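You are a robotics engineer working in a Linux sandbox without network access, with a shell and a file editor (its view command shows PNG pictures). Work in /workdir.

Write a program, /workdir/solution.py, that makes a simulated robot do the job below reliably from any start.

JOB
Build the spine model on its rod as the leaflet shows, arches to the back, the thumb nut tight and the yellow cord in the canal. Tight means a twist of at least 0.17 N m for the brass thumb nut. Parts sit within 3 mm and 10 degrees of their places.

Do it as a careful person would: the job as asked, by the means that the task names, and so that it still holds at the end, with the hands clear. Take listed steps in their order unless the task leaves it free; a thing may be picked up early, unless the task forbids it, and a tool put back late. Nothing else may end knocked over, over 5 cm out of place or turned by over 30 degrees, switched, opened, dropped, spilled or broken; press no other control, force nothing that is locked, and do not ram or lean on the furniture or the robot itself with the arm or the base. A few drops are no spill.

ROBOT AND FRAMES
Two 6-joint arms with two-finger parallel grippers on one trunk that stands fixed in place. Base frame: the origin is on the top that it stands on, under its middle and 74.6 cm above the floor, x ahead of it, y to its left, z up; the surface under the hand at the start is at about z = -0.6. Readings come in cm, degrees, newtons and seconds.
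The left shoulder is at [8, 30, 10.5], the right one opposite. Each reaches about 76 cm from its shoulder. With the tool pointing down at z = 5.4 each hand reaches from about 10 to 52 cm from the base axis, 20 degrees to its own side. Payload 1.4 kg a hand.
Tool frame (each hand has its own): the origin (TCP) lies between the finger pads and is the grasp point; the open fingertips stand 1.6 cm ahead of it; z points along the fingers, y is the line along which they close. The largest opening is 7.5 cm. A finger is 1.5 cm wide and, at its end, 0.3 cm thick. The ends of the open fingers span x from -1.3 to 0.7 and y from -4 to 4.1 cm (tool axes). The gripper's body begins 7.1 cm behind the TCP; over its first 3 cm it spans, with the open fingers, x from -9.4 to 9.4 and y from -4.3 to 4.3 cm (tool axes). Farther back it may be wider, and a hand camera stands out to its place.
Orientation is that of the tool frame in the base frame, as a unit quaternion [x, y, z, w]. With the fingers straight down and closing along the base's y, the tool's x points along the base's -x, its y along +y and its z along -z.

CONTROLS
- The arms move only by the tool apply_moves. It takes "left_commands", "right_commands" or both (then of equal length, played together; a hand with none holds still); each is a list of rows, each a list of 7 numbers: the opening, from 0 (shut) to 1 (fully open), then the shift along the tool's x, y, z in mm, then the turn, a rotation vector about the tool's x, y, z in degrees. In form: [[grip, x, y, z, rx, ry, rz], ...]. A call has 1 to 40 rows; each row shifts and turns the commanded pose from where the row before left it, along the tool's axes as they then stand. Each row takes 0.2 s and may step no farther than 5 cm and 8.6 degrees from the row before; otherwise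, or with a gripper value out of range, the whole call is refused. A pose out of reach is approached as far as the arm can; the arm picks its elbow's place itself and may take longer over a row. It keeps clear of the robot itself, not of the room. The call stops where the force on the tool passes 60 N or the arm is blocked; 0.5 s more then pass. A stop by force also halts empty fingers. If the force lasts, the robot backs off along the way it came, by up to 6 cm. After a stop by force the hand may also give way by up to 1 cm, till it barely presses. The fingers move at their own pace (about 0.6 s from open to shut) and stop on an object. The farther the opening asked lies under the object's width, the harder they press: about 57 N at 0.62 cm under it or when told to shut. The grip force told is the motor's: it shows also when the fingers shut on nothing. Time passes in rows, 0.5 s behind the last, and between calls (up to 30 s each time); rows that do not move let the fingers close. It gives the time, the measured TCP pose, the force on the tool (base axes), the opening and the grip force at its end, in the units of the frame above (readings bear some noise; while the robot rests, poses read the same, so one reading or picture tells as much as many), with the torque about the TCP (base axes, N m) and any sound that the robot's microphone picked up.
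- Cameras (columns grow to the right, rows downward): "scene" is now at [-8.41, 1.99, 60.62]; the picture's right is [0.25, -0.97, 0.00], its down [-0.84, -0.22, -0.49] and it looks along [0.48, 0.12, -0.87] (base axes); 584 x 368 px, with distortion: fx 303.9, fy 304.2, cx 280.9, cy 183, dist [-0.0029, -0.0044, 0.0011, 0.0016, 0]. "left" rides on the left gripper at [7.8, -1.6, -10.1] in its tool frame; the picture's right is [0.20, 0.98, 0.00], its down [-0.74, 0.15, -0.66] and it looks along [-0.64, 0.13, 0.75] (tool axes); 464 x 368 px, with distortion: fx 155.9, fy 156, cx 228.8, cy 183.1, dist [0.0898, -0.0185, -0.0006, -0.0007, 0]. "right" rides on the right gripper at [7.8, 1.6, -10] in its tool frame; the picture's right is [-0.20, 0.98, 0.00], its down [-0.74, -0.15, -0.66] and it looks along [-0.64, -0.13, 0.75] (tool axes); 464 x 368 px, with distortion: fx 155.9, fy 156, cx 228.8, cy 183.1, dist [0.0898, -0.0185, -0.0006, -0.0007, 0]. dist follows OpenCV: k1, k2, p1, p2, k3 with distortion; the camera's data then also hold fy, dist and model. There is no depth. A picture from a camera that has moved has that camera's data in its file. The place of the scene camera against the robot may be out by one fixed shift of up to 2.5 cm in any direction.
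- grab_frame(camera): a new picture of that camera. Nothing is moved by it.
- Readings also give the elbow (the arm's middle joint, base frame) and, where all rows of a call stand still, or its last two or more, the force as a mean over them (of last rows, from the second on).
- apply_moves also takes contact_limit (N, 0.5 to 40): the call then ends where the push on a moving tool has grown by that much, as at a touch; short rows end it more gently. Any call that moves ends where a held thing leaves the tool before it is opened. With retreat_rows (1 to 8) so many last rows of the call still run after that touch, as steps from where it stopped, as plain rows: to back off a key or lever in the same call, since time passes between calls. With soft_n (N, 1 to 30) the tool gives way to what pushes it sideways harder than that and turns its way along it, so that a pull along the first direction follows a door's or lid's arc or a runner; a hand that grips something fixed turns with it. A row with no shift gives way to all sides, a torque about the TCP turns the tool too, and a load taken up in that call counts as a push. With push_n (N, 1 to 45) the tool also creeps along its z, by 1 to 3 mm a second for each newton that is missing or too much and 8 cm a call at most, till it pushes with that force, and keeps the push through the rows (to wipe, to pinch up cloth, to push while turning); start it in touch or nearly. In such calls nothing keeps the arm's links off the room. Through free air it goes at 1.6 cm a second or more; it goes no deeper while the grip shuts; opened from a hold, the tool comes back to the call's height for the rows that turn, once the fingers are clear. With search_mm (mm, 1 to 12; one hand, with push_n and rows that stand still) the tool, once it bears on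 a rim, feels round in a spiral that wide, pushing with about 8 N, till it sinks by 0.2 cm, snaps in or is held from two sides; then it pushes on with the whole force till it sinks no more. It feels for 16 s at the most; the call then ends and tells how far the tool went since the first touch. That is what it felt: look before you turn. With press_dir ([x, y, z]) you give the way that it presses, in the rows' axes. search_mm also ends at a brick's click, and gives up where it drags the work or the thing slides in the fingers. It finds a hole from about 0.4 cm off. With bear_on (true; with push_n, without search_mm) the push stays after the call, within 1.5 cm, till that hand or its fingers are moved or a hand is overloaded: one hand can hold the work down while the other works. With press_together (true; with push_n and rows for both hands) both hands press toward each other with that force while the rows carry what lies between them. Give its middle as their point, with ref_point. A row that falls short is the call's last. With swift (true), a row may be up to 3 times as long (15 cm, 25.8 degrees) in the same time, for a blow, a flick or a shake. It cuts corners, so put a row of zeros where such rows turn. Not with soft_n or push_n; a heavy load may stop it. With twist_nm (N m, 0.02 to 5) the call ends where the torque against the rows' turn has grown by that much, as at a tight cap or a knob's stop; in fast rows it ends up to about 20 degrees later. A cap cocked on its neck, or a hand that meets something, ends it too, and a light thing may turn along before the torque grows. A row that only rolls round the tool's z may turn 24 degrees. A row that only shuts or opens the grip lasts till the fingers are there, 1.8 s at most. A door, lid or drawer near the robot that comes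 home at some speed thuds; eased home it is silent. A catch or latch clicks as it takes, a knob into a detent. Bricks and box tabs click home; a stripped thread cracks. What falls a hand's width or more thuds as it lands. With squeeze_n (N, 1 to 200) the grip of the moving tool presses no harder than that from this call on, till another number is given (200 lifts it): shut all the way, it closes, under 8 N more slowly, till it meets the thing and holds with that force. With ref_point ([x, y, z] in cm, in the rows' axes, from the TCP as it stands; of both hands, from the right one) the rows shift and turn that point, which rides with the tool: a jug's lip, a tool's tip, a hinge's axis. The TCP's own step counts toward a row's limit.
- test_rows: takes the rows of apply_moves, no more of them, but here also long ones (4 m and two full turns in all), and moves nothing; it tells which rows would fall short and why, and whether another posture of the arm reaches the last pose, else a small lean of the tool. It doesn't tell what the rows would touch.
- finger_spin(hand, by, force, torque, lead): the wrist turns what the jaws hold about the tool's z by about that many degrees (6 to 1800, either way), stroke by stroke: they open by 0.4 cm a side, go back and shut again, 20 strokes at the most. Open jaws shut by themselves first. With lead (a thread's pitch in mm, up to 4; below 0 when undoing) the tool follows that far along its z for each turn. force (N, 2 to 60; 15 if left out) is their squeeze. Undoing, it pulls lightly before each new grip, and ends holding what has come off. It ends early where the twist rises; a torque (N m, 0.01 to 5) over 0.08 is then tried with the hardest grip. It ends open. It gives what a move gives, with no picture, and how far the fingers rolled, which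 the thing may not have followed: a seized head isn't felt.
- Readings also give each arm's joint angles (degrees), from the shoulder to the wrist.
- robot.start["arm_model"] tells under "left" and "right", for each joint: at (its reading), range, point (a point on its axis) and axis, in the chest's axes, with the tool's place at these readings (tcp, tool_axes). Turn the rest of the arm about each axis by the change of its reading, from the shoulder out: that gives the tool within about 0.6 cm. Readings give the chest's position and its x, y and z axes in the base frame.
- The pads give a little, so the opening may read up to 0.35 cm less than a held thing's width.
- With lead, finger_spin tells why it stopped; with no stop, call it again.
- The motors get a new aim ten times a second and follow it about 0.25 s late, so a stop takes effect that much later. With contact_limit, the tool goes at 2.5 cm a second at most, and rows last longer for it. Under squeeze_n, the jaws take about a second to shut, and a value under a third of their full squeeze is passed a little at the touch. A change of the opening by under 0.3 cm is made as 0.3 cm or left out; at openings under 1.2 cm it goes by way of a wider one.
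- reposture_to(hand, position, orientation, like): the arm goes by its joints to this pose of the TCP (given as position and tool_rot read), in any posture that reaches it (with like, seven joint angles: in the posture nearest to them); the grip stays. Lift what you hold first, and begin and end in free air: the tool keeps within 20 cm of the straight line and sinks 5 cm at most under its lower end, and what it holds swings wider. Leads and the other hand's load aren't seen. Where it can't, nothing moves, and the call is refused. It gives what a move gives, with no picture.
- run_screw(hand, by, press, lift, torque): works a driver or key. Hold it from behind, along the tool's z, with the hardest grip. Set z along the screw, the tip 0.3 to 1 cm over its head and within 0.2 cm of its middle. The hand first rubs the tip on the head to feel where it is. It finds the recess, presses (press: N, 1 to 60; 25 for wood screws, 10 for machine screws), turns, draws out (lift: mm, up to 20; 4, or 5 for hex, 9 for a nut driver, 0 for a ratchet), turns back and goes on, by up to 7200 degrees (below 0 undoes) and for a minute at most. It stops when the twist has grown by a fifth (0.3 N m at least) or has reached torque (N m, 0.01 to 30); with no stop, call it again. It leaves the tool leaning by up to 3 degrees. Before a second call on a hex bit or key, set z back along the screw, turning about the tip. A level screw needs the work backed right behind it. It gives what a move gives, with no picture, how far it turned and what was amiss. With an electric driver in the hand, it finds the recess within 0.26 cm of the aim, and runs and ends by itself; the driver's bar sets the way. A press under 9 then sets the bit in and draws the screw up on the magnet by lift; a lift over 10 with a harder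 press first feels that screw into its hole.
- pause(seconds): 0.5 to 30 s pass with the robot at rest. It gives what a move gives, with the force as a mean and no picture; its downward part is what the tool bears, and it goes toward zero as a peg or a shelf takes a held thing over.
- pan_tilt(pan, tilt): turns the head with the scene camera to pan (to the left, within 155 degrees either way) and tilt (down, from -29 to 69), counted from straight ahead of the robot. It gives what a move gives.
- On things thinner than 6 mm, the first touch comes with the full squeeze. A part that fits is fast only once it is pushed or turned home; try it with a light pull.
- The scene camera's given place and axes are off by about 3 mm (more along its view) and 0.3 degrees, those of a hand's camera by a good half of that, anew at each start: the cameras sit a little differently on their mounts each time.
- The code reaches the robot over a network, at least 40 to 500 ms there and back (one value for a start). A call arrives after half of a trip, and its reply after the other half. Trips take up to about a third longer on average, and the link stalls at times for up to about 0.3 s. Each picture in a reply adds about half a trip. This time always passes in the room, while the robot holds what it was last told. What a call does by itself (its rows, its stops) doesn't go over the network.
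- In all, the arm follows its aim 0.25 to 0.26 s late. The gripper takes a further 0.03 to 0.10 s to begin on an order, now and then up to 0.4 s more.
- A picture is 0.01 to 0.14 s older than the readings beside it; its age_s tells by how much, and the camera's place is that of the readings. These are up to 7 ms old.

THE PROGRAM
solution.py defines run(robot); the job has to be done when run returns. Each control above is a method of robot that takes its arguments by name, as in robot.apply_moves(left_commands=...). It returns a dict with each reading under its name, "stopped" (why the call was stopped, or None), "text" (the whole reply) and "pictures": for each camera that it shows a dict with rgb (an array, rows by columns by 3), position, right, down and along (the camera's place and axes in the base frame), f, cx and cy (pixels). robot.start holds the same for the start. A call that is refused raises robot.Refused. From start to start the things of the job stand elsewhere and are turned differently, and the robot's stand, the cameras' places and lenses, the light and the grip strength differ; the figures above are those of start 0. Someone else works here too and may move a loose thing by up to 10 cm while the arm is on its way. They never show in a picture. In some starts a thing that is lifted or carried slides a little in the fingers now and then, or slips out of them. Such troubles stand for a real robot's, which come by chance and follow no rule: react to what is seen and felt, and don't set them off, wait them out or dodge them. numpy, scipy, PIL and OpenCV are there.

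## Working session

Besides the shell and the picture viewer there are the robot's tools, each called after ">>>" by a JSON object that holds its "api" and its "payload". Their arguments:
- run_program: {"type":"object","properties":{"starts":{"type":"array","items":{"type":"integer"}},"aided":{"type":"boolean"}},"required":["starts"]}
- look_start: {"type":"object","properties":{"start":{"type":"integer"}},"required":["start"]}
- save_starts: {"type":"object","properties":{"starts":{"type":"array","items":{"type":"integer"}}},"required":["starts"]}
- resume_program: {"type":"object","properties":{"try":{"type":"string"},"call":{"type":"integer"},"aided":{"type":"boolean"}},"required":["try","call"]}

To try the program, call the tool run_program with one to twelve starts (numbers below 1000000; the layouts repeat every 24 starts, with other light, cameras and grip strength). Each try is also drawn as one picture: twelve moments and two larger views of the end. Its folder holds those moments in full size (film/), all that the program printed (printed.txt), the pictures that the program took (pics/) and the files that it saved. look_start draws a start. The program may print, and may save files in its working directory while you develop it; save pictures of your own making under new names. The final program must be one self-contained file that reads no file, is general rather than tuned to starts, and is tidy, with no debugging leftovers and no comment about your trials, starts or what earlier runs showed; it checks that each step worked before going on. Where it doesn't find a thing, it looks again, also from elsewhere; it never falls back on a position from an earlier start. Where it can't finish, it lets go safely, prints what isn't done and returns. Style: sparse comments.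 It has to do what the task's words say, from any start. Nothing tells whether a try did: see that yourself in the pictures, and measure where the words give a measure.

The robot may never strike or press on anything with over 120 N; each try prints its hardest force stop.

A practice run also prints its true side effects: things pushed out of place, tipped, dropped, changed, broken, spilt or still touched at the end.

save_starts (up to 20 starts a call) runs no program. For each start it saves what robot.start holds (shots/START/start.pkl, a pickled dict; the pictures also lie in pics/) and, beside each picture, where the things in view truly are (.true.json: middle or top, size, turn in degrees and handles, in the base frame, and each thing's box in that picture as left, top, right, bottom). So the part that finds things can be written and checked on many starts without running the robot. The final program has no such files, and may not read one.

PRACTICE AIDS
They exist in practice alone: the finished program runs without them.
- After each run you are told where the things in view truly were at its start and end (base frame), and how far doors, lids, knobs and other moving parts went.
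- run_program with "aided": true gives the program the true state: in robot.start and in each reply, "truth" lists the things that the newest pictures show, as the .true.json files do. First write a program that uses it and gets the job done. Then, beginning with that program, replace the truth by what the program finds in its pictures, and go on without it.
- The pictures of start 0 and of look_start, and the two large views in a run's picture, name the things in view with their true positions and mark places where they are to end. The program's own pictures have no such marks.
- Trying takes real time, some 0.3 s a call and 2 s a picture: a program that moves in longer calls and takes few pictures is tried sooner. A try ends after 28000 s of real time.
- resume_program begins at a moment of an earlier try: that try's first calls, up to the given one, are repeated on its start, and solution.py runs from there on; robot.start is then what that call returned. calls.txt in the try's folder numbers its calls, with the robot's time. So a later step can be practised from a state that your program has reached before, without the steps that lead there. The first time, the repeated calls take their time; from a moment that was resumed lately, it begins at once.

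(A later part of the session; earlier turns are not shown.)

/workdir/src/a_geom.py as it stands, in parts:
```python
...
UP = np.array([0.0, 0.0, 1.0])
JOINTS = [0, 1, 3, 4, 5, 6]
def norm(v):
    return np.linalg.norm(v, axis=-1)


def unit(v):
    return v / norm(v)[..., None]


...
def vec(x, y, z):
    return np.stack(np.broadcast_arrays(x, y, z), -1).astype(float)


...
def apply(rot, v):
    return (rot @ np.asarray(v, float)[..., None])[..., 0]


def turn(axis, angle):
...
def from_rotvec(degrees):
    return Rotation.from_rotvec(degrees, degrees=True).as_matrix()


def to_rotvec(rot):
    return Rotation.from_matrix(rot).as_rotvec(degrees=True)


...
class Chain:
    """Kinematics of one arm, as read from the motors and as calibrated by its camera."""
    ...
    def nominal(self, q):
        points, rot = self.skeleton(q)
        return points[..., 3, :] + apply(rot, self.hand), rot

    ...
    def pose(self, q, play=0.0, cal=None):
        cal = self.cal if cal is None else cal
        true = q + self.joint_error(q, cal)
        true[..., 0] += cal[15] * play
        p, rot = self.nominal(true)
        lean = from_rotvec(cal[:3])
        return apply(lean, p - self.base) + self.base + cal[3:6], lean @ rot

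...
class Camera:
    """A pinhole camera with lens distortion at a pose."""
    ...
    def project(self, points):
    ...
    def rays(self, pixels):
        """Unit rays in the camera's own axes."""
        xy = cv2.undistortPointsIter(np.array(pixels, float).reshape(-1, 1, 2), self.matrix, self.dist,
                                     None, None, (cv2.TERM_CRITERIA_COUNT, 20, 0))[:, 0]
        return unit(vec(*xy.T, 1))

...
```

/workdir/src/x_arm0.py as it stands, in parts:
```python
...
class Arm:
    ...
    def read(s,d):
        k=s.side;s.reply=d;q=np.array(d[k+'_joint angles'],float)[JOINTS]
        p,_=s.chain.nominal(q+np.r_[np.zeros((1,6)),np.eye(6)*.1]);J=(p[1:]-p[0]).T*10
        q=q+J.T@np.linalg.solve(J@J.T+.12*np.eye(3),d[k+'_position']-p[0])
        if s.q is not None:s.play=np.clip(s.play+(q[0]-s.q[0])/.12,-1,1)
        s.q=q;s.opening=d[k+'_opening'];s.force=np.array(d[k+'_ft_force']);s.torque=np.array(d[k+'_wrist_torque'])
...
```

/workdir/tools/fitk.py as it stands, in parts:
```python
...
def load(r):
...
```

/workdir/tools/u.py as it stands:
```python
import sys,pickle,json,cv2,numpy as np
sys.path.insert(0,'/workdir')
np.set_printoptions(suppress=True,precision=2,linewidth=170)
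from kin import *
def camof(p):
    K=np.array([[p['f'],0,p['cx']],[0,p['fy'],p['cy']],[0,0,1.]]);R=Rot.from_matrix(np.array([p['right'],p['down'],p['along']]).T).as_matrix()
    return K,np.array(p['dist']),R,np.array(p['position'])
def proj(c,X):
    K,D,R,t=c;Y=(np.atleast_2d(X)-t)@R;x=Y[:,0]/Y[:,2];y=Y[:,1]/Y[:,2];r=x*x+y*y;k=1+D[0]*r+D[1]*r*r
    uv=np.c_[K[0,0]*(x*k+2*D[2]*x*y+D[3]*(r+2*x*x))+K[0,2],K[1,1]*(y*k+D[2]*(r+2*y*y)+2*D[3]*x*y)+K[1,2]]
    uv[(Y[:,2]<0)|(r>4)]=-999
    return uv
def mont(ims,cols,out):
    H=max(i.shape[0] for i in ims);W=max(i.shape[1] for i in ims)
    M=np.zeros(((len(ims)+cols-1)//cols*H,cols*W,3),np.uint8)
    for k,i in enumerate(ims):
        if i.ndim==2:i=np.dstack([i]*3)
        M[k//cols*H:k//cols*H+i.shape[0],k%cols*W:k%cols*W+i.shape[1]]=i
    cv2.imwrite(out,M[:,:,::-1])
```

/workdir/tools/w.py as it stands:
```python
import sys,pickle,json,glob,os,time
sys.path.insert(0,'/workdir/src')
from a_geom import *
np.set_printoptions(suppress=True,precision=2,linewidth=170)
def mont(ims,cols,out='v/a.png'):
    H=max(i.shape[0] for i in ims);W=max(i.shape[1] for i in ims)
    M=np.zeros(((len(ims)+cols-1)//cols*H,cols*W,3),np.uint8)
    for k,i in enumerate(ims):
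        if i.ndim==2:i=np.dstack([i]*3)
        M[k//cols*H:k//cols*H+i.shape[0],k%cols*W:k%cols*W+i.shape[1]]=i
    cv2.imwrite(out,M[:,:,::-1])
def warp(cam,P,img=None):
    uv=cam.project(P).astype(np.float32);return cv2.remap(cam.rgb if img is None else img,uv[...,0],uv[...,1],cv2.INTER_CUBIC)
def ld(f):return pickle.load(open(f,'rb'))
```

```bash
cd /workdir && cat tools/sfm.py | head -120; ls runs/008_start11 runs/007_start11 shots/11 shots/11/pics; ls start0/pics
```

```text
from u import *
import itertools,scipy.sparse as sp
def skew(v):
    o=np.zeros(v.shape[:-1]+(3,3));o[...,0,1]=-v[...,2];o[...,0,2]=v[...,1];o[...,1,0]=v[...,2];o[...,1,2]=-v[...,0];o[...,2,0]=-v[...,1];o[...,2,1]=v[...,0];return o
def sfm(D):
    masks={}
    for s in ('left','right'):
        g=[cv2.cvtColor(d['pic']['rgb'],cv2.COLOR_RGB2GRAY) for d in D if d['side']==s]
        if not g: continue
        m=np.full((368,464),255,np.uint8)
        P=np.array([[190,140],[205,255],[255,245],[265,155],[365,270],[330,335],[285,368],[140,368],[72,230]])
        if s=='right':P[:,0]=458-P[:,0]
        cv2.fillPoly(m,[P],0);masks[s]=m
    sift=cv2.SIFT_create(900,contrastThreshold=0.02,enable_precise_upscale=True)
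    F=[];C=[camof(d['pic']) for d in D]
    for d,c in zip(D,C):
        k,de=sift.detectAndCompute(cv2.cvtColor(d['pic']['rgb'],cv2.COLOR_RGB2GRAY),masks.get(d['side']))
        xy=cv2.undistortPointsIter(np.array([a.pt for a in k])[:,None],c[0],c[1],None,None,(3,30,1e-6))[:,0]
        F.append((xy,np.sqrt(de/de.sum(1,keepdims=True))))
    par={}
    def find(a):
        while par.setdefault(a,a)!=a: par[a]=par[par[a]];a=par[a]
        return a
    for i,j in itertools.combinations(range(len(D)),2):
        if C[i][2][:,2]@C[j][2][:,2]<0.6:continue
        S=F[i][1]@F[j][1].T;b=S.argmax(1);s1=S[np.arange(len(b)),b];mut=S.argmax(0)[b]==np.arange(len(b));S[np.arange(len(b)),b]=0
        ok=mut&((1-s1)<0.6*(1-S.max(1)));a=np.where(ok)[0];b=b[ok]
        if len(a)<15:continue
        E,inl=cv2.findEssentialMat(F[i][0][a],F[j][0][b],np.eye(3),cv2.RANSAC,0.99,0.8/156)
        inl=inl.ravel()>0
        if inl.sum()<14:continue
        for x,y in zip(a[inl],b[inl]):par[find((i,x))]=find((j,y))
    tr={}
    for a in list(par):tr.setdefault(find(a),[]).append(a)
    tr=[t for t in tr.values() if len(t)>=3 and len({a for a,b in t})==len(t)]
    ci=np.array([a for t in tr for a,b in t]);pi=np.array([k for k,t in enumerate(tr) for _ in t]);ob=np.array([F[a][0][b] for t in tr for a,b in t])
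    R=np.array([c[2] for c in C]);T=np.array([c[3] for c in C]);T0=T.copy();R0=R.copy()
    ob=np.c_[ob,np.ones(len(ob))];ob/=np.linalg.norm(ob,axis=1)[:,None]
    # homogeneous points
    H=[];cen=np.array([25,0,20.])
    for k in range(len(tr)):
        m=pi==k;d=np.einsum('nij,nj->ni',R[ci[m]],ob[m]);o=(T[ci[m]]-cen)/50;best=None
        for w in np.r_[0.02,np.linspace(.1,4,40)]:
            h=o[0]*w+d[0];v=h-o*w;v/=np.linalg.norm(v,axis=1)[:,None];e=np.linalg.norm(v-d,axis=1).sum()
            if best is None or e<best[0]:best=(e,np.r_[h,w])
        H.append(best[1]/np.linalg.norm(best[1]))
    H=np.array(H);n=len(C);m=len(H)
    for it in range(40):
        sc=max(0.002,0.06*0.75**it)
        o=(T[ci]-cen)/50;v=H[pi,:3]-o*H[pi,3:];nv=np.linalg.norm(v,axis=1);u=v/nv[:,None];d=np.einsum('nij,nj->ni',R[ci],ob)
        r=u-d;e=np.linalg.norm(r,axis=1);w=1/(1+(e/sc)**2)/0.002**2
        Pj=(np.eye(3)-u[:,:,None]*u[:,None])/nv[:,None,None]
        Jp=np.concatenate([Pj,-(Pj@o[:,:,None])],2);Jc=np.concatenate([skew(d),-Pj*H[pi,3][:,None,None]/50],2)
        U=np.zeros((n,6,6));np.add.at(U,ci,np.einsum('n,nki,nkj->nij',w,Jc,Jc));gc=np.zeros((n,6));np.add.at(gc,ci,np.einsum('n,nki,nk->ni',w,Jc,r))
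        U+=np.diag([1/.1**2]*3+[1.]*3);gc[:,3:]+=T-T0;gc[:,:3]+=Rot.from_matrix(R@R0.transpose(0,2,1)).as_rotvec()/.1**2
        V=np.zeros((m,4,4));np.add.at(V,pi,np.einsum('n,nki,nkj->nij',w,Jp,Jp));gp=np.zeros((m,4));np.add.at(gp,pi,np.einsum('n,nki,nk->ni',w,Jp,r))
        V+=np.eye(4)*(300 if it<15 else 20)+1e6*H[:,:,None]*H[:,None];Vi=np.linalg.inv(V)
        W=np.zeros((n,6,m,4));W[ci,:,pi,:]=np.einsum('n,nki,nkj->nij',w,Jc,Jp)
        Y=np.einsum('aimj,mjk->aimk',W,Vi,optimize=True).reshape(n*6,-1);W=W.reshape(n*6,-1)
        S=sp.block_diag(U).toarray()-Y@W.T;dc=np.linalg.solve(S,-(gc.ravel()-Y@gp.ravel()))
        dp=np.einsum('mij,mj->mi',Vi,-gp-(W.T@dc).reshape(m,4));dc=dc.reshape(n,6)
        R=Rot.from_rotvec(dc[:,:3]).as_matrix()@R;T=T+dc[:,3:];H+=dp;H/=np.linalg.norm(H,axis=1)[:,None]
    cnt=np.bincount(ci[e<.006],minlength=n)
    print('pts',m,'obs',len(e),'med px',np.median(e)*156)
    return R,T,cnt,H[:,:3]/H[:,3:]*50+cen,np.array([np.sqrt(np.diag(np.linalg.inv(S[6*i:6*i+6,6*i:6*i+6]))) for i in range(n)])
if __name__=='__main__':
    r=sys.argv[1];D=pickle.load(open(r+'/D.pkl','rb'));o=sfm(D);pickle.dump(o,open('v/sfm_'+r.split('/')[-1]+'.pkl','wb'))
runs/007_start11:
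D.pkl
calls.txt
film
film.png
pics
printed.txt
solution.py
start.pkl

runs/008_start11:
D.pkl
T.pkl
calls.txt
film
film.png
pics
printed.txt
solution.py
start.pkl

shots/11:
pics
start.pkl

shots/11/pics:
000_left.json
000_left.png
000_left.true.json
000_right.json
000_right.png
000_right.true.json
000_scene.json
000_scene.png
000_scene.true.json
000_left.json
000_left.png
000_right.json
000_right.png
000_scene.json
000_scene.png
```

View /workdir/start0/pics/000_scene.png

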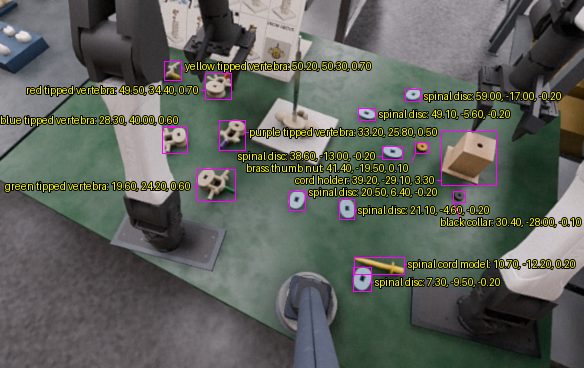

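```bash
cd /workdir && cat > /tmp/a.py <<'E'
import sys;sys.path.insert(0,'tools')
from w import *
D=ld('runs/007_start11/D.pkl')
print([(i,d['name'][:6],d['side'][0]) for i,d in enumerate(D)])
for t in ld('runs/007_start11/start.pkl')['truth']:print(t)
mont([D[i]['pic']['rgb'][::-1,::-1] for i in range(0,12)],4)
E
python3 /tmp/a.py | cut -c1-260; cat tools/fitk.py
```

```text
[(0, 'blue t', 'l'), (1, 'blue t', 'l'), (2, 'blue t', 'l'), (3, 'blue t', 'l'), (4, 'blue t', 'l'), (5, 'red ti', 'l'), (6, 'red ti', 'l'), (7, 'red ti', 'l'), (8, 'red ti', 'l'), (9, 'red ti', 'l'), (10, 'green ', 'l'), (11, 'green ', 'l'), (12, 'green ', 'l
{'name': 'spinal disc', 'centre': [21.2, -10.0, -0.1], 'size': [4.4, 3.1, 0.8], 'yaw': -29.0, 'tilt': 0, 'foot_top_z': [-0.5, 0.3]}
{'name': 'red tipped vertebra', 'centre': [41.5, 21.5, 0.8], 'size': [8.6, 9.0, 2.6], 'yaw': -84.0, 'tilt': 0, 'foot_top_z': [-0.5, 2.1]}
{'name': 'spinal disc', 'centre': [45.1, -21.2, -0.1], 'size': [4.4, 3.1, 0.8], 'yaw': 75.0, 'tilt': 0, 'foot_top_z': [-0.5, 0.3]}
{'name': 'orange tipped vertebra', 'centre': [11.4, 13.5, 0.8], 'size': [8.8, 9.0, 2.6], 'yaw': 126.0, 'tilt': 0, 'foot_top_z': [-0.5, 2.1]}
{'name': 'yellow tipped vertebra', 'centre': [26.0, 25.5, 0.8], 'size': [9.3, 8.9, 2.5], 'yaw': -125.0, 'tilt': 0, 'foot_top_z': [-0.5, 2.0]}
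{'name': 'spinal disc', 'centre': [37.2, -29.9, -0.1], 'size': [4.4, 3.1, 0.8], 'yaw': -5.0, 'tilt': 0, 'foot_top_z': [-0.5, 0.3]}
{'name': 'green tipped vertebra', 'centre': [41.0, 9.7, 0.7], 'size': [8.4, 8.8, 2.4], 'yaw': -63.0, 'tilt': 0, 'foot_top_z': [-0.5, 2.0]}
{'name': 'spinal disc', 'centre': [21.0, -23.5, -0.1], 'size': [4.4, 3.1, 0.8], 'yaw': -42.0, 'tilt': 0, 'foot_top_z': [-0.5, 0.3]}
{'name': 'blue tipped vertebra', 'centre': [40.0, 35.5, 0.7], 'size': [7.6, 8.8, 2.4], 'yaw': -109.0, 'tilt': 0, 'foot_top_z': [-0.5, 1.9]}
{'name': 'spinal disc', 'centre': [49.3, -12.6, -0.1], 'size': [4.4, 3.1, 0.8], 'yaw': 71.0, 'tilt': 0, 'foot_top_z': [-0.5, 0.3]}
{'name': 'purple tipped vertebra', 'centre': [18.0, 1.3, 0.6], 'size': [5.6, 8.7, 2.2], 'yaw': -98.0, 'tilt': 0, 'foot_top_z': [-0.5, 1.8]}
{'name': 'black collar', 'centre': [35.0, -39.7, 0.0], 'size': [2.2, 2.2, 0.9], 'yaw': -14.0, 'tilt': 0, 'foot_top_z': [-0.5, 0.4]}
{'name': 'spinal cord model', 'centre': [50.6, -32.0, 0.3], 'size': [2.4, 2.4, 9.2], 'yaw': 148.0, 'tilt': 82, 'foot_top_z': [-1.6, 2.3]}
{'name': 'brass thumb nut', 'centre': [28.6, -23.8, 0.2], 'size': [2.5, 2.5, 1.4], 'yaw': -179.0, 'tilt': 0, 'foot_top_z': [-0.5, 0.9]}
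{'name': 'cord holder', 'centre': [45.9, -47.4, 3.4], 'size': [8.0, 8.0, 7.8], 'yaw': -88.0, 'tilt': 0, 'foot_top_z': [-0.5, 7.3]}
{'name': 'leaflet', 'centre': [58.7, 17.6, 12.8], 'size': [42.0, 19.3, 26.5], 'yaw': -91.0, 'tilt': 0, 'foot_top_z': [-0.5, 26.0]}
from u import *
from scipy.optimize import least_squares
def load(r):
    D=pickle.load(open(f'runs/{r}/D.pkl','rb'));R,T,cnt,X,sd=pickle.load(open(f'v/sfm_{r}.pkl','rb'));st=pickle.load(open(f'runs/{r}/start.pkl','rb'))
    K={s:Kin(st,s) for s in('left','right')};O=[]
    for i,d in enumerate(D):
        s=d['side'];q=np.array(d['rd'][s+'_joint angles'])[IDX];c=camof(d['pic']);p=np.array(d['rd'][s+'_position']);Rt=Rot.from_quat(d['rd'][s+'_tool_rot']).as_matrix()
        pf,Rf,P,A=K[s].fk(q,True)
        ms=[(0,0),(1.5,(P[1]+P[2])/2),(1.,(P[2]+P[3])/2),(.5,P[4]),(.4,P[5]),(.7,(P[5]+pf)/2)]
        tau=np.array([sum(m*A[j]@np.cross(x-P[j],[0,0,-.098]) for m,x in ms[j:]) for j in range(6)])
        O.append(dict(i=i,s=s,q=q,R=R[i],T=T[i],ok=cnt[i]>45 and sd[i,3:].max()<.1 and p[2]>6,Rc=Rt.T@c[2],tc=Rt.T@(c[3]-p),tau=tau,dp=pf-p,dR=np.degrees(Rot.from_matrix(Rf@Rt.T).as_rotvec()),P=P,A=A,c=c,p=p,Rt=Rt))
    return O,K
if __name__=='__main__':
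  for r in sys.argv[1:]:
    O,K=load(r)
    for s in ('left','right'):
        o=[a for a in O if a['s']==s and a['ok']]
        print(r,s,len(o),'fk',np.abs([a['dp'] for a in o]).max(0),np.abs([a['dR'] for a in o]).max(0),'tc',np.mean([a['tc'] for a in o],0),np.std([a['tc'] for a in o],0))
        def cols(a,mode):
            c=a['c'][3];J=np.r_[a['A'].T,np.cross(a['A'],c-a['P']).T*np.pi/180]
            def rig(Rm,o): return np.c_[np.r_[Rm,np.cross(Rm.T,c-o).T*np.pi/180],np.r_[np.zeros((3,3)),Rm]]
            C={'G':rig(np.eye(3),np.r_[K[s].base,0]),'sc':np.r_[0,0,0,(c-[25,0,20])/100][:,None],'X':rig(a['Rt'],a['p']),'off':J,'tau':(J*a['tau'])[:,1:5],'gain':J*(a['q']-[0,0,100,60,90,0])/57,'sgn':(J*np.tanh(a['tau']/.03))[:,4:5]}
            return [(k,C[k]) for k in mode]
        y=np.concatenate([np.r_[np.degrees(Rot.from_matrix(a['R']@a['c'][2].T).as_rotvec()),a['T']-a['c'][3]] for a in o])
        for mode in (['G','sc','X'],['G','sc','X','off'],['G','sc','X','off','tau'],['G','sc','X','off','tau','sgn'],['G','sc','X','off','tau','sgn','gain']):
            A=np.vstack([np.hstack([c for k,c in cols(a,mode)]) for a in o]);w=np.tile([10,10,10,20,20,20],len(o))
            pr=np.concatenate([{'G':[1,1,1,.5,.5,.5],'sc':[2],'X':[.2,.2,.2,.2,.2,.2],'off':[3]*6,'tau':[1]*4,'gain':[2]*6,'sgn':[1]}[k] for k in mode])
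            x=np.linalg.solve((A.T*w*w)@A+np.diag(1/pr**2),(A.T*w*w)@y);e=(y-A@x).reshape(-1,6)
            print('  ',mode[-1],'rms',e.std(0));k0=0
            if len(mode)>3:
              t=''
              for k,c in cols(o[0],mode):t+=f' {k}{x[k0:k0+c.shape[1]]}';k0+=c.shape[1]
              print('      ',t)
```

View /workdir/v/a.png

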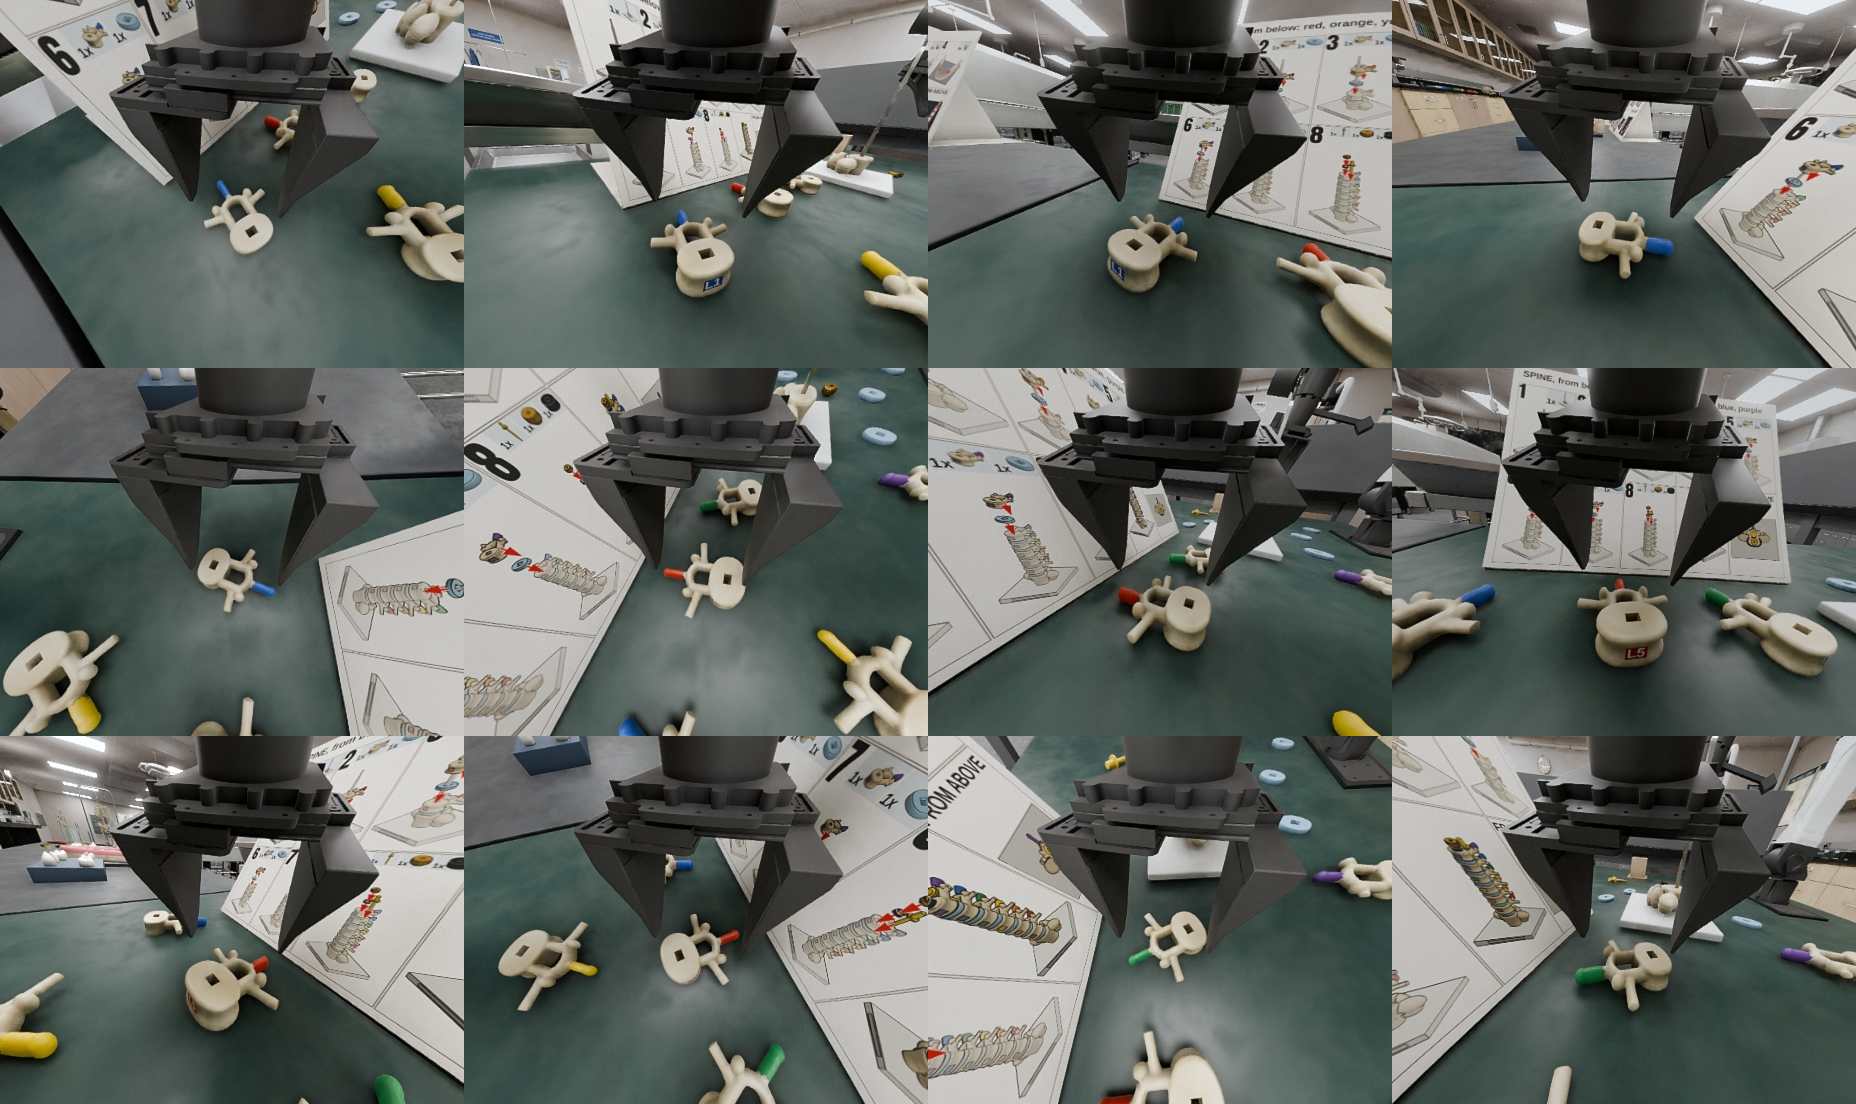

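```bash
cd /workdir && cat > /tmp/a.py <<'E'
import sys;sys.path.insert(0,'tools')
from w import *
D=ld('runs/008_start11/D.pkl');st=ld('runs/008_start11/start.pkl')
print({k:v for k,v in D[3]['pic'].items() if k!='rgb'})
print({k:v for k,v in st['pictures']['scene'].items() if k!='rgb'})
print([k for k in st])
ch=Chain(st,'right')
M=[]
for d in D:
    if d['side']!='right':continue
    c=Camera(d['pic']);p,R=ch.nominal(d['q']);M.append(np.r_[R.T@(c.p-p),to_rotvec(R.T@c.rot)])
M=np.array(M);np.set_printoptions(precision=3);print(M.mean(0),M.std(0));print(M[:8])
D=ld('runs/005_start11/D.pkl');print(len(D),D[0].keys(),[d['side'][0] for d in D])
D=ld('runs/007_start11/D.pkl');print([(i,d['name'][:3]+d['side'][0]) for i,d in enumerate(D)])
E
python3 /tmp/a.py
```

```text
{'position': array([ 29.22, -35.69,  10.6 ]), 'right': array([-0.56,  0.82,  0.07]), 'down': array([0.45, 0.23, 0.87]), 'along': array([ 0.7 ,  0.52, -0.49]), 'f': 155.9, 'cx': 228.8, 'cy': 183.1, 'fy': 156.0, 'dist': array([ 0.09, -0.02, -0.  , -0.  ,  0.  ]), 'model': 'radial', 'age_s': 0.035}
{'position': array([-8.16, -0.08, 60.62]), 'right': array([-0.01, -1.  ,  0.  ]), 'down': array([-0.87,  0.01, -0.49]), 'along': array([ 0.49, -0.  , -0.87]), 'f': 318.0, 'cx': 280.9, 'cy': 183.0, 'fy': 318.3, 'dist': array([-0., -0.,  0.,  0.,  0.]), 'model': 'radial', 'age_s': 0.04}
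['stopped', 'text', 'clock', 'left_position', 'left_tool_rot', 'left_ft_force', 'left_wrist_torque', 'left_opening', 'left_gripper_force', 'left_joint angles', 'left_elbow', 'right_position', 'right_tool_rot', 'right_ft_force', 'right_wrist_torque', 'right_opening', 'right_gripper_force', 'right_joint angles', 'right_elbow', 'chest position', 'chest axes', 'head pan, tilt', 'truth', 'pictures', 'arm_model']
[  7.885   1.612 -10.076 -29.452 -36.14   96.844] [0.015 0.014 0.013 0.053 0.039 0.046]
[[  7.914   1.608 -10.088 -29.409 -36.264  96.79 ]
 [  7.874   1.613 -10.081 -29.503 -36.072  96.782]
 [  7.893   1.578 -10.072 -29.4   -36.197  96.955]
 [  7.885   1.619 -10.078 -29.484 -36.064  96.843]
 [  7.856   1.61  -10.089 -29.405 -36.152  96.813]
 [  7.878   1.609 -10.057 -29.362 -36.202  96.815]
 [  7.885   1.613 -10.097 -29.455 -36.188  96.891]
 [  7.877   1.626 -10.092 -29.391 -36.132  96.809]]
98 dict_keys(['side', 'pic', 'rd', 'truth', 'cp', 'cR']) ['l', 'l', 'l', 'l', 'l', 'l', 'l', 'l', 'l', 'l', 'l', 'l', 'l', 'l', 'l', 'l', 'l', 'l', 'l', 'l', 'l', 'l', 'l', 'l', 'l', 'l', 'l', 'l', 'l', 'l', 'l', 'l', 'l', 'l', 'l', 'l', 'l', 'l', 'l', 'l', 'l', 'l', 'l', 'l', 'l', 'l', 'l', 'l', 'l', 'r', 'r', 'r', 'r', 'r', 'r', 'r', 'r', 'r', 'r', 'r', 'r', 'r', 'r', 'r', 'r', 'r', 'r', 'r', 'r', 'r', 'r', 'r', 'r', 'r', 'r', 'r', 'r', 'r', 'r', 'r', 'r', 'r', 'r', 'r', 'r', 'r', 'r', 'r', 'r', 'r', 'r', 'r', 'r', 'r', 'r', 'r', 'r', 'r']
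[(0, 'blul'), (1, 'blul'), (2, 'blul'), (3, 'blul'), (4, 'blul'), (5, 'redl'), (6, 'redl'), (7, 'redl'), (8, 'redl'), (9, 'redl'), (10, 'grel'), (11, 'grel'), (12, 'grel'), (13, 'grel'), (14, 'grel'), (15, 'yell'), (16, 'yell'), (17, 'yell'), (18, 'yell'), (19, 'yell'), (20, 'yell'), (21, 'purl'), (22, 'purl'), (23, 'purl'), (24, 'purl'), (25, 'purl'), (26, 'oral'), (27, 'oral'), (28, 'oral'), (29, 'oral'), (30, 'spir'), (31, 'spir'), (32, 'spir'), (33, 'spir'), (34, 'blar'), (35, 'blar'), (36, 'blar'), (37, 'blar'), (38, 'brar'), (39, 'brar'), (40, 'brar'), (41, 'brar'), (42, 'spir'), (43, 'spir'), (44, 'spir'), (45, 'spir'), (46, 'star'), (47, 'star'), (48, 'star'), (49, 'star'), (50, 'star'), (51, 'star'), (52, 'star'), (53, 'star'), (54, 'star'), (55, 'star'), (56, 'star'), (57, 'star'), (58, 'gril'), (59, 'gril'), (60, 'jawr'), (61, 'jawl'), (62, 'jawr'), (63, 'jawl'), (64, 'jawr'), (65, 'jawl'), (66, 'jawr'), (67, 'jawl'), (68, 'jawr'), (69, 'jawl'), (70, 'jawr'), (71, 'jawl'), (72, 'gril')]
```

```bash
cd /workdir && cat > src/c_calib.py <<'E'


class View(Camera):
    """A picture whose pose follows the calibration of the arm or head that took it."""

    def __init__(self, picture, owner, q=None, play=0.0, opening=0.0):
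        super().__init__(picture)
        self.owner, self.q, self.play, self.opening = owner, q, play, opening
        self.told = self.p, self.rot
        if q is not None:
            p, rot = owner.nominal(q)
            self.told = rot.T @ (self.p - p), rot.T @ self.rot
        self.update()

    def update(self):
        p, rot = view_poses([self], self.owner.cal)
        self.p, self.rot = p[0], rot[0]


class Head:
    """The scene camera's own error: a turn and a shift."""

    SPREAD = np.array([.3, .3, .3, 1.5, 1.5, 1.5, .2, .2, .4])

    def __init__(self):
        self.cal = np.zeros(len(self.SPREAD))


def view_poses(views, cal):
    told_p, told_rot = (np.array([v.told[k] for v in views]) for k in (0, 1))
    if views[0].q is None:
        return told_p + cal[3:6] + told_rot @ cal[6:9], told_rot @ from_rotvec(cal[:3])
    p, rot = views[0].owner.pose(np.array([v.q for v in views]), np.array([v.play for v in views]), cal)
    return p + apply(rot, told_p + cal[19:22]), rot @ told_rot @ from_rotvec(cal[16:19])


def features(view):
    mask = np.full(view.rgb.shape[:2], 255, np.uint8)
    if view.q is not None:
        gripper = np.array([[-39, -43], [-24, 72], [26, 62], [36, -28], [136, 87], [101, 152], [56, 185],
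                            [-89, 185], [-157, 47]]) * [view.owner.mirror, 1] * view.matrix[0, 0] / 156
        cv2.fillPoly(mask, [(gripper + view.matrix[:2, 2]).astype(np.int32)], 0)
    sift = cv2.SIFT_create(800, contrastThreshold=0.02, enable_precise_upscale=True)
    spots, codes = sift.detectAndCompute(cv2.cvtColor(view.rgb, cv2.COLOR_RGB2GRAY), mask)
    return view.rays([s.pt for s in spots]), np.sqrt(codes / codes.sum(1, keepdims=True))


def matches(first, second):
    likeness = first[1] @ second[1].T
    rows, best = np.arange(len(likeness)), likeness.argmax(1)
    top, mutual = likeness[rows, best], likeness.argmax(0)[best] == rows
    likeness[rows, best] = 0
    good = mutual & (1 - top < 0.55 * (1 - likeness.max(1)))
    return first[0][good], second[0][best[good]]
E
cat > tools/w.py <<'E'
import sys,pickle,json,glob,os,time
for _f in sorted(glob.glob('/workdir/src/[a-w]_*.py')):exec(compile(open(_f).read(),_f,'exec'))
np.set_printoptions(suppress=True,precision=2,linewidth=170)
def mont(ims,cols,out='v/a.png'):
    H=max(i.shape[0] for i in ims);W=max(i.shape[1] for i in ims)
    M=np.zeros(((len(ims)+cols-1)//cols*H,cols*W,3),np.uint8)
    for k,i in enumerate(ims):
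        if i.ndim==2:i=np.dstack([i]*3)
        M[k//cols*H:k//cols*H+i.shape[0],k%cols*W:k%cols*W+i.shape[1]]=i
    cv2.imwrite(out,M[:,:,::-1])
def warp(cam,P,img=None):
    uv=cam.project(P).astype(np.float32);return cv2.remap(cam.rgb if img is None else img,uv[...,0],uv[...,1],cv2.INTER_CUBIC)
def ld(f):return pickle.load(open(f,'rb'))
E
cat > /tmp/a.py <<'E'
import sys;sys.path.insert(0,'tools')
from w import *
D=ld('runs/008_start11/D.pkl');st=ld('runs/008_start11/start.pkl')
x,y=np.meshgrid(np.arange(70,5,-.2),np.arange(10,-65,-.2),indexing='ij');P=vec(x,y,-.5)
ims=[]
for pic in [st['pictures']['scene'],st['pictures']['right']]+[D[i]['pic'] for i in (0,2,10,13)]:
    c=Camera(pic);g=np.log(c.rgb[...,1].astype(np.float32)+5);g=warp(c,P,g);b=cv2.GaussianBlur(g,(0,0),2)-cv2.GaussianBlur(g,(0,0),8)
    ims.append(np.clip(128+b*3000,0,255).astype(np.uint8))
mont(ims,3)
E
python3 /tmp/a.py
```

```text
(no output)
```

View /workdir/v/a.png

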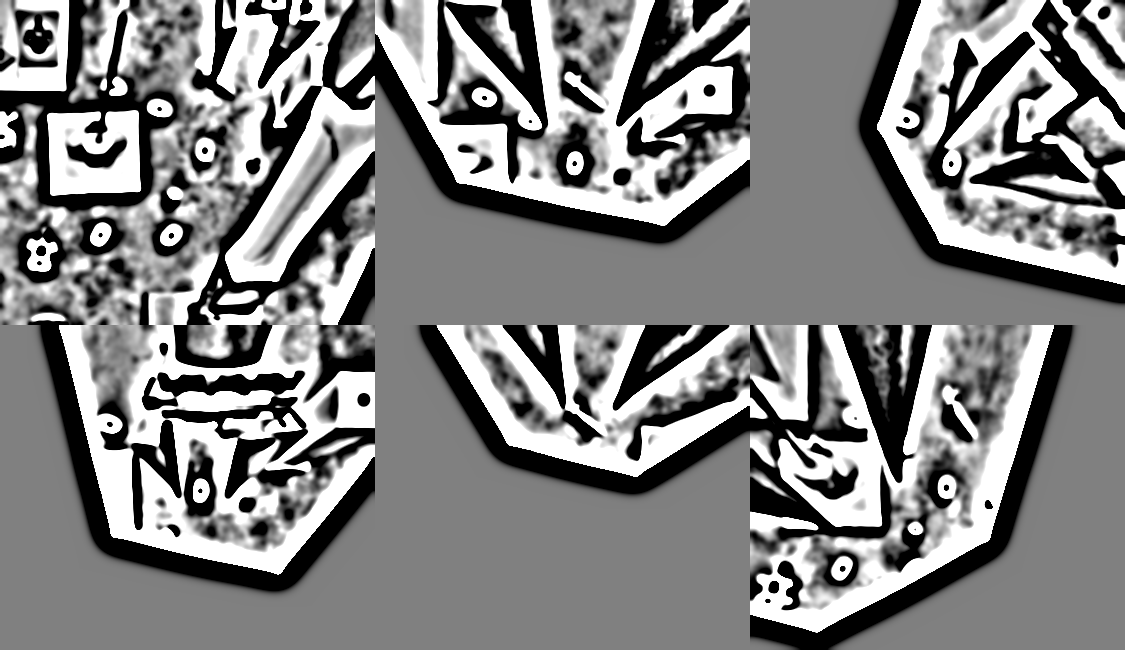

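```bash
cd /workdir && cat >> src/c_calib.py <<'E'


class Calibration:
    """Fits the errors of both arms and the head to what their cameras saw; the table becomes z = 0."""

    def __init__(self, owners):
        self.owners, self.views, self.found = owners, [], []
        self.pairs = np.zeros((0, 8))
        self.marks = np.zeros((0, 7))
        self.mean = np.concatenate([np.eye(len(o.cal))[5] * 0.6 for o in owners])
        self.spread = np.concatenate([o.SPREAD for o in owners])
        self.adopt(self.mean)

    def split(self, x):
        return np.split(x, np.cumsum([len(o.cal) for o in self.owners])[:-1])

    def adopt(self, x):
        for owner, cal in zip(self.owners, self.split(x)):
            owner.cal = cal.copy()
        for view in self.views:
            view.update()

    def add(self, view):
        new = features(view)
        for i, (other, old) in enumerate(zip(self.views, self.found)):
            if view.rot[:, 2] @ other.rot[:, 2] < 0.4 or norm(view.p - other.p) < 1:
                continue
            a, b = matches(old, new)
            if len(a) < 16:
                continue
            fit = cv2.findEssentialMat(a[:, :2] / a[:, 2:], b[:, :2] / b[:, 2:], np.eye(3), cv2.RANSAC, 0.99, 0.005)[1]
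            keep = np.flatnonzero(fit)
            if len(keep) >= 14:
                keep = keep[::len(keep) // 50 + 1]
                ends = np.tile([i, len(self.views)], (len(keep), 1))
                self.pairs = np.vstack([self.pairs, np.c_[ends, a[keep], b[keep]]])
        self.views.append(view)
        self.found.append(new)

    def mark(self, view, name, point):
        """Note that a view shows the numbered landmark in the direction of point, whose height is known."""
        row = [self.views.index(view), name, point[2], norm(point - view.p), *unit((point - view.p) @ view.rot)]
        self.marks = np.vstack([self.marks, row])

    def misfit(self, x):
        p, rot = np.zeros((len(self.views), 3)), np.zeros((len(self.views), 3, 3))
        for owner, cal in zip(self.owners, self.split(x)):
            own = [i for i, v in enumerate(self.views) if v.owner is owner]
            if own:
                p[own], rot[own] = view_poses([self.views[i] for i in own], cal)
        i, j = self.pairs[:, :2].T.astype(int)
        a, b = apply(rot[i], self.pairs[:, 2:5]), apply(rot[j], self.pairs[:, 5:8])
        across_a, across_b = np.cross(p[j] - p[i], a), np.cross(p[j] - p[i], b)
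        pairs = np.sum(across_a * b, -1) / np.hypot(norm(across_a), norm(across_b))
        i, name = self.marks[:, :2].T.astype(int)
        rays, distance = apply(rot[i], self.marks[:, 4:]), self.marks[:, 3]
        square = (np.eye(3) - rays[:, None] * rays[..., None]) / distance[:, None, None] ** 2
        eye = p[i] - self.marks[:, 2:3] * UP
        same = (name[:, None] == name).astype(float)
        place = np.linalg.solve(np.tensordot(same, square[:, :2, :2], 1), (same @ apply(square, eye))[:, :2, None])
        marks = apply(square, vec(*place[..., 0].T, 0) - eye) * distance[:, None]
        return pairs, marks

    def solve(self, slack=0.05):
        x = np.concatenate([o.cal for o in self.owners])
        for width in np.r_[np.geomspace(slack, 0.003, 9), 0.003, 0.003]:
            pairs, marks = self.misfit(x)
            error = np.append(pairs, marks)
            slope = np.array([np.append(*self.misfit(x + step)) - error for step in np.eye(len(x)) * 1e-3]) / 1e-3
            weight = np.r_[np.minimum(1, 60 * len(self.views) / (len(pairs) + 1)) / (1 + (pairs / width) ** 2),
                           np.repeat(2 / (1 + (norm(marks) / width / 2) ** 2), 3)] / 0.004 ** 2
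            x = x - np.linalg.solve((slope * weight) @ slope.T + np.diag(self.spread ** -2.0),
                                    (slope * weight) @ error + (x - self.mean) / self.spread ** 2)
        self.adopt(x)
        return np.median(np.append(abs(pairs), norm(marks)))
E
cat > tools/cal11.py <<'E'
import sys;sys.path.insert(0,'tools')
from w import *
st=ld('runs/008_start11/start.pkl')
C={s:Chain(st,s) for s in('left','right')};H=Head()
def old(d):
    s=d['side'];ch=C[s];q=np.array(d['rd'][s+'_joint angles'],float)[JOINTS]
    return q
D5=ld('runs/005_start11/D.pkl');prev={}
for d in D5:
    d['q']=old(d);d['play']=np.sign(d['q'][0]-prev.get(d['side'],0));prev[d['side']]=d['q'][0]
D7=ld('runs/007_start11/D.pkl');D8=ld('runs/008_start11/D.pkl')
def mk(d):return View(d['pic'],C[d['side']],d['q'],d['play'])
discs=[t for t in st['truth'] if t['name']=='spinal disc']
def marks(K):
  K.marks=K.marks[:0]
  for v in K.views:
    for n,t in enumerate(discs):
        c=np.r_[t['centre'][:2],.4];g=np.arange(-5,5,.05);P=c+vec(*np.meshgrid(g,g,indexing='ij'),0)
        if unit(v.p-c)[2]<.3:continue
        im=warp(v,P).astype(float);uv=v.project(P);ins=(uv>2).all(-1)&(uv<np.array(v.rgb.shape[1::-1])-3).all(-1)
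        b=im[...,2];m=(b>(np.percentile(b,97)+np.median(b))/2)&(im[...,2]>im[...,0]*1.05);m=ndimage.binary_fill_holes(m);l,k=ndimage.label(m)
        if not k:continue
        m=l==np.argmax(np.bincount(l.ravel())[1:])+1
        if not ins[ndimage.binary_dilation(m,iterations=3)].all():continue
        if m[0].any() or m[-1].any() or m[:,0].any() or m[:,-1].any():continue
        hull=cv2.contourArea(cv2.convexHull(np.argwhere(m)));A=m.sum()*.0025;el=unit(v.p-c);exp=10.7+.65*3.7*norm(el[:2])/el[2]
        if hull*.0025>A*1.02 or abs(A/exp-1)>.2:continue
        K.mark(v,n,P[m].mean(0))
if __name__=='__main__':
  t0=time.time();K=Calibration([C['left'],C['right'],H])
  for d in [d for d in D5 if d['rd'][d['side']+'_position'][2]>6][::2]+D7[:26]+D8[:25]:K.add(mk(d))
  K.add(View(st['pictures']['scene'],H))
  print(len(K.views),len(K.pairs),time.time()-t0);print(K.solve(),time.time()-t0)
  for it in range(2):
    marks(K);print(len(K.marks),K.solve());a,b=K.misfit(np.concatenate([o.cal for o in K.owners]));print(np.median(abs(a))*156,np.median(norm(b))*156)
  for o in K.owners:print(o.cal)
  X=[]
  for n,t in enumerate(discs):
    pts=[]
    for m in K.marks[K.marks[:,1]==n]:
        v=K.views[int(m[0])];r=v.rot@m[4:];pts.append(v.p+r*(.4-v.p[2])/r[2])
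    pts=np.array(pts);X.append(np.median(pts,0));print(t['centre'],np.median(pts,0),np.median(abs(pts-np.median(pts,0)),0),len(pts))
  pickle.dump(([o.cal for o in K.owners],np.array(X),np.array([t['centre'] for t in discs])),open('v/cal11.pkl','wb'))
E
python3 tools/cal11.py
```

```text
98 5273 13.80441164970398
0.0014045171872752896 14.81256914138794
43 0.0014354355551063824
0.22284406874856547 0.3424271129014567
59 0.0014337389115307647
0.22289830563289678 0.3245239073659023
[ 0.12 -0.87 -0.    0.04 -0.1   0.16  0.16  0.44  0.91 -0.56 -0.84  0.08  0.28 -0.04 -0.45 -0.11  0.09 -0.03 -0.04 -0.2   0.08 -0.03]
[-0.18 -0.67  0.04  0.37  0.19 -0.14  0.25 -0.05  2.42  1.12 -0.29  0.04  0.11  0.21 -0.64 -0.08 -0.3   0.12 -0.01 -0.18  0.17 -0.05]
[-0.06  0.01  0.02 -0.92 -0.44 -1.88  0.01  0.04  0.12]
[21.2, -10.0, -0.1] [ 20.66 -10.01   0.4 ] [0.06 0.03 0.  ] 11
[45.1, -21.2, -0.1] [ 44.59 -21.27   0.4 ] [0.02 0.04 0.  ] 8
[37.2, -29.9, -0.1] [ 36.65 -29.94   0.4 ] [0.03 0.05 0.  ] 20
[21.0, -23.5, -0.1] [ 20.51 -23.47   0.4 ] [0.04 0.07 0.  ] 12
[49.3, -12.6, -0.1] [ 48.76 -12.61   0.4 ] [0.02 0.04 0.  ] 8
```

```bash
cd /workdir && cat > tools/g11.py <<'E'
from cal11 import *
cals,X,T=ld('v/cal11.pkl');sh=(T-X).mean(0);sh[2]=0
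for o,c in zip([C['left'],C['right'],H],cals):o.cal=c.copy();o.cal[3:6]+=sh
V7=[mk(d) for d in D7];V8=[mk(d) for d in D8];V5=[mk(d) for d in D5]
TR={t['name'].split()[0] if 'spinal' not in t['name'] else t['name'].split()[1]:t for t in st['truth']}
def grid(im,ppc,o):
    im=im.copy()
    for k in range(-12,13):
        a=int(round(o[0]+k*ppc));b=int(round(o[1]+k*ppc));col=np.array((255,0,255) if k==0 else (0,255,255))
        if 0<=a<im.shape[1]:im[::3,a]=col
        if 0<=b<im.shape[0]:im[b,::3]=col
    return im
E
cat > /tmp/a.py <<'E'
import sys;sys.path.insert(0,'tools')
from g11 import *
print([list(map(float,o.cal.round(3))) for o in (C['left'],C['right'],H)])
ims=[]
for n in 'red orange yellow green blue purple'.split():
    t=TR[n];c=np.r_[t['centre'][:2],t['size'][2]];R=turn(2,t['yaw'])
    g=np.arange(-5,5,.02);x,y=np.meshgrid(g,-g);P=c+vec(x,y,0)@R.T
    vs=[v for v,d in zip(V7,D7) if d['name'].startswith(n)];v=max(vs,key=lambda v:unit(v.p-c)[2]);print(n,(v.p-c)@R)
    ims.append(grid(warp(v,P),50,(250,250)))
mont(ims,3)
E
python3 /tmp/a.py
```

```text
[[0.122, -0.875, -0.003, 0.563, -0.08, 0.156, 0.161, 0.439, 0.911, -0.56, -0.84, 0.076, 0.284, -0.035, -0.446, -0.105, 0.091, -0.03, -0.041, -0.195, 0.076, -0.033], [-0.175, -0.67, 0.041, 0.897, 0.214, -0.141, 0.246, -0.052, 2.416, 1.12, -0.287, 0.038, 0.114, 0.212, -0.639, -0.084, -0.305, 0.117, -0.014, -0.18, 0.17, -0.048], [-0.064, 0.012, 0.02, -0.395, -0.415, -1.88, 0.008, 0.036, 0.121]]
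red [ 4.66 -1.68 15.5 ]
orange [ 6.65  4.32 14.94]
yellow [ 1.49 -4.19 16.14]
green [ 2.63 -4.1  15.44]
blue [-2.21 -4.43 15.37]
purple [-10.03  -3.44  14.3 ]
```

View /workdir/v/a.png

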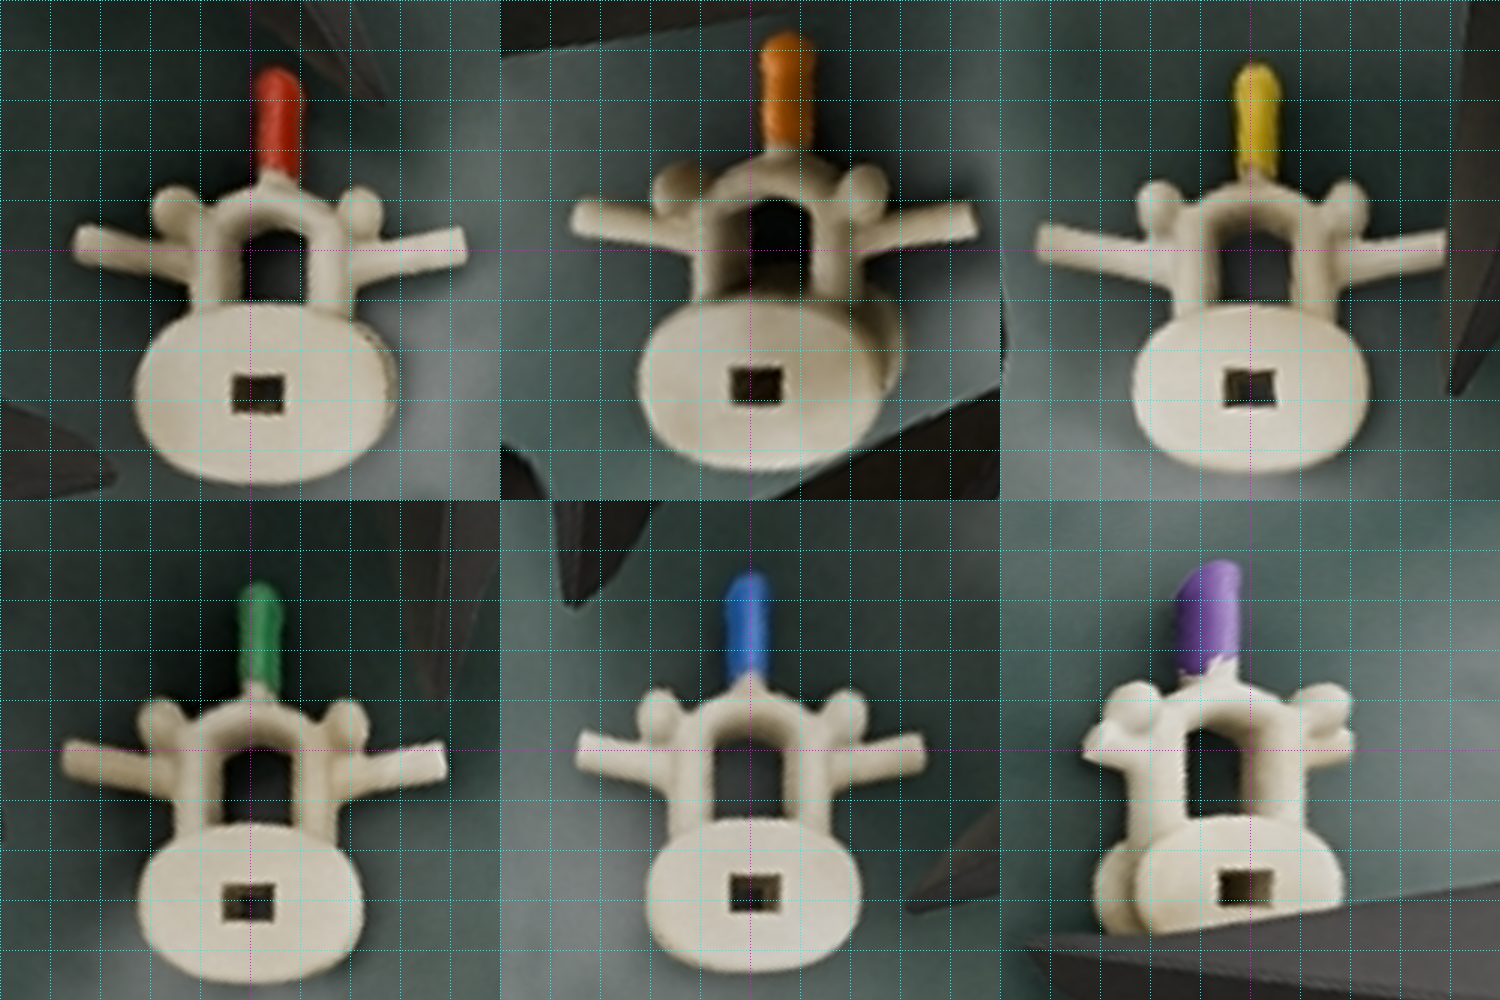

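```bash
cd /workdir && cat > /tmp/a.py <<'E'
import sys;sys.path.insert(0,'tools')
from g11 import *
ims=[]
def side(v,c,half,ppc,zc):
    d=unit((c-v.p)*[1,1,0]);r=np.cross(d,UP);g=np.arange(-half,half,1/ppc);x,y=np.meshgrid(g,-g)
    return grid(warp(v,c*[1,1,0]+x[...,None]*r+(y[...,None]+zc)*UP),ppc,(half*ppc,(half+zc)*ppc if zc<5 else half*ppc))
def top(v,c,yaw,half,ppc):
    g=np.arange(-half,half,1/ppc);x,y=np.meshgrid(g,-g);return grid(warp(v,c+vec(x,y,0)@turn(2,yaw).T),ppc,(half*ppc,)*2)
c=vec(37.2,-29.9,.8);ims+=[top(V8[2],c,-5,2.5,80),top(V8[1],c,-5,2.5,80)]
c=vec(35,-39.7,.9);ims+=[np.clip(top(V8[4],c,0,2.5,80)*2.5,0,255).astype(np.uint8)]
c=vec(28.6,-23.8,1.4);ims+=[top(V8[7],c,0,2.5,80),side(V8[6],c,2.5,80,.5)]
c=vec(50.6,-32,.7);ims+=[top(V8[10],c,148,5,40),top(V8[9],c,148,5,40)]
c=vec(40,35.5,0);ims+=[side(V7[3],c,5,40,1)]
mont(ims,4)
E
python3 /tmp/a.py
```

```text
(no output)
```

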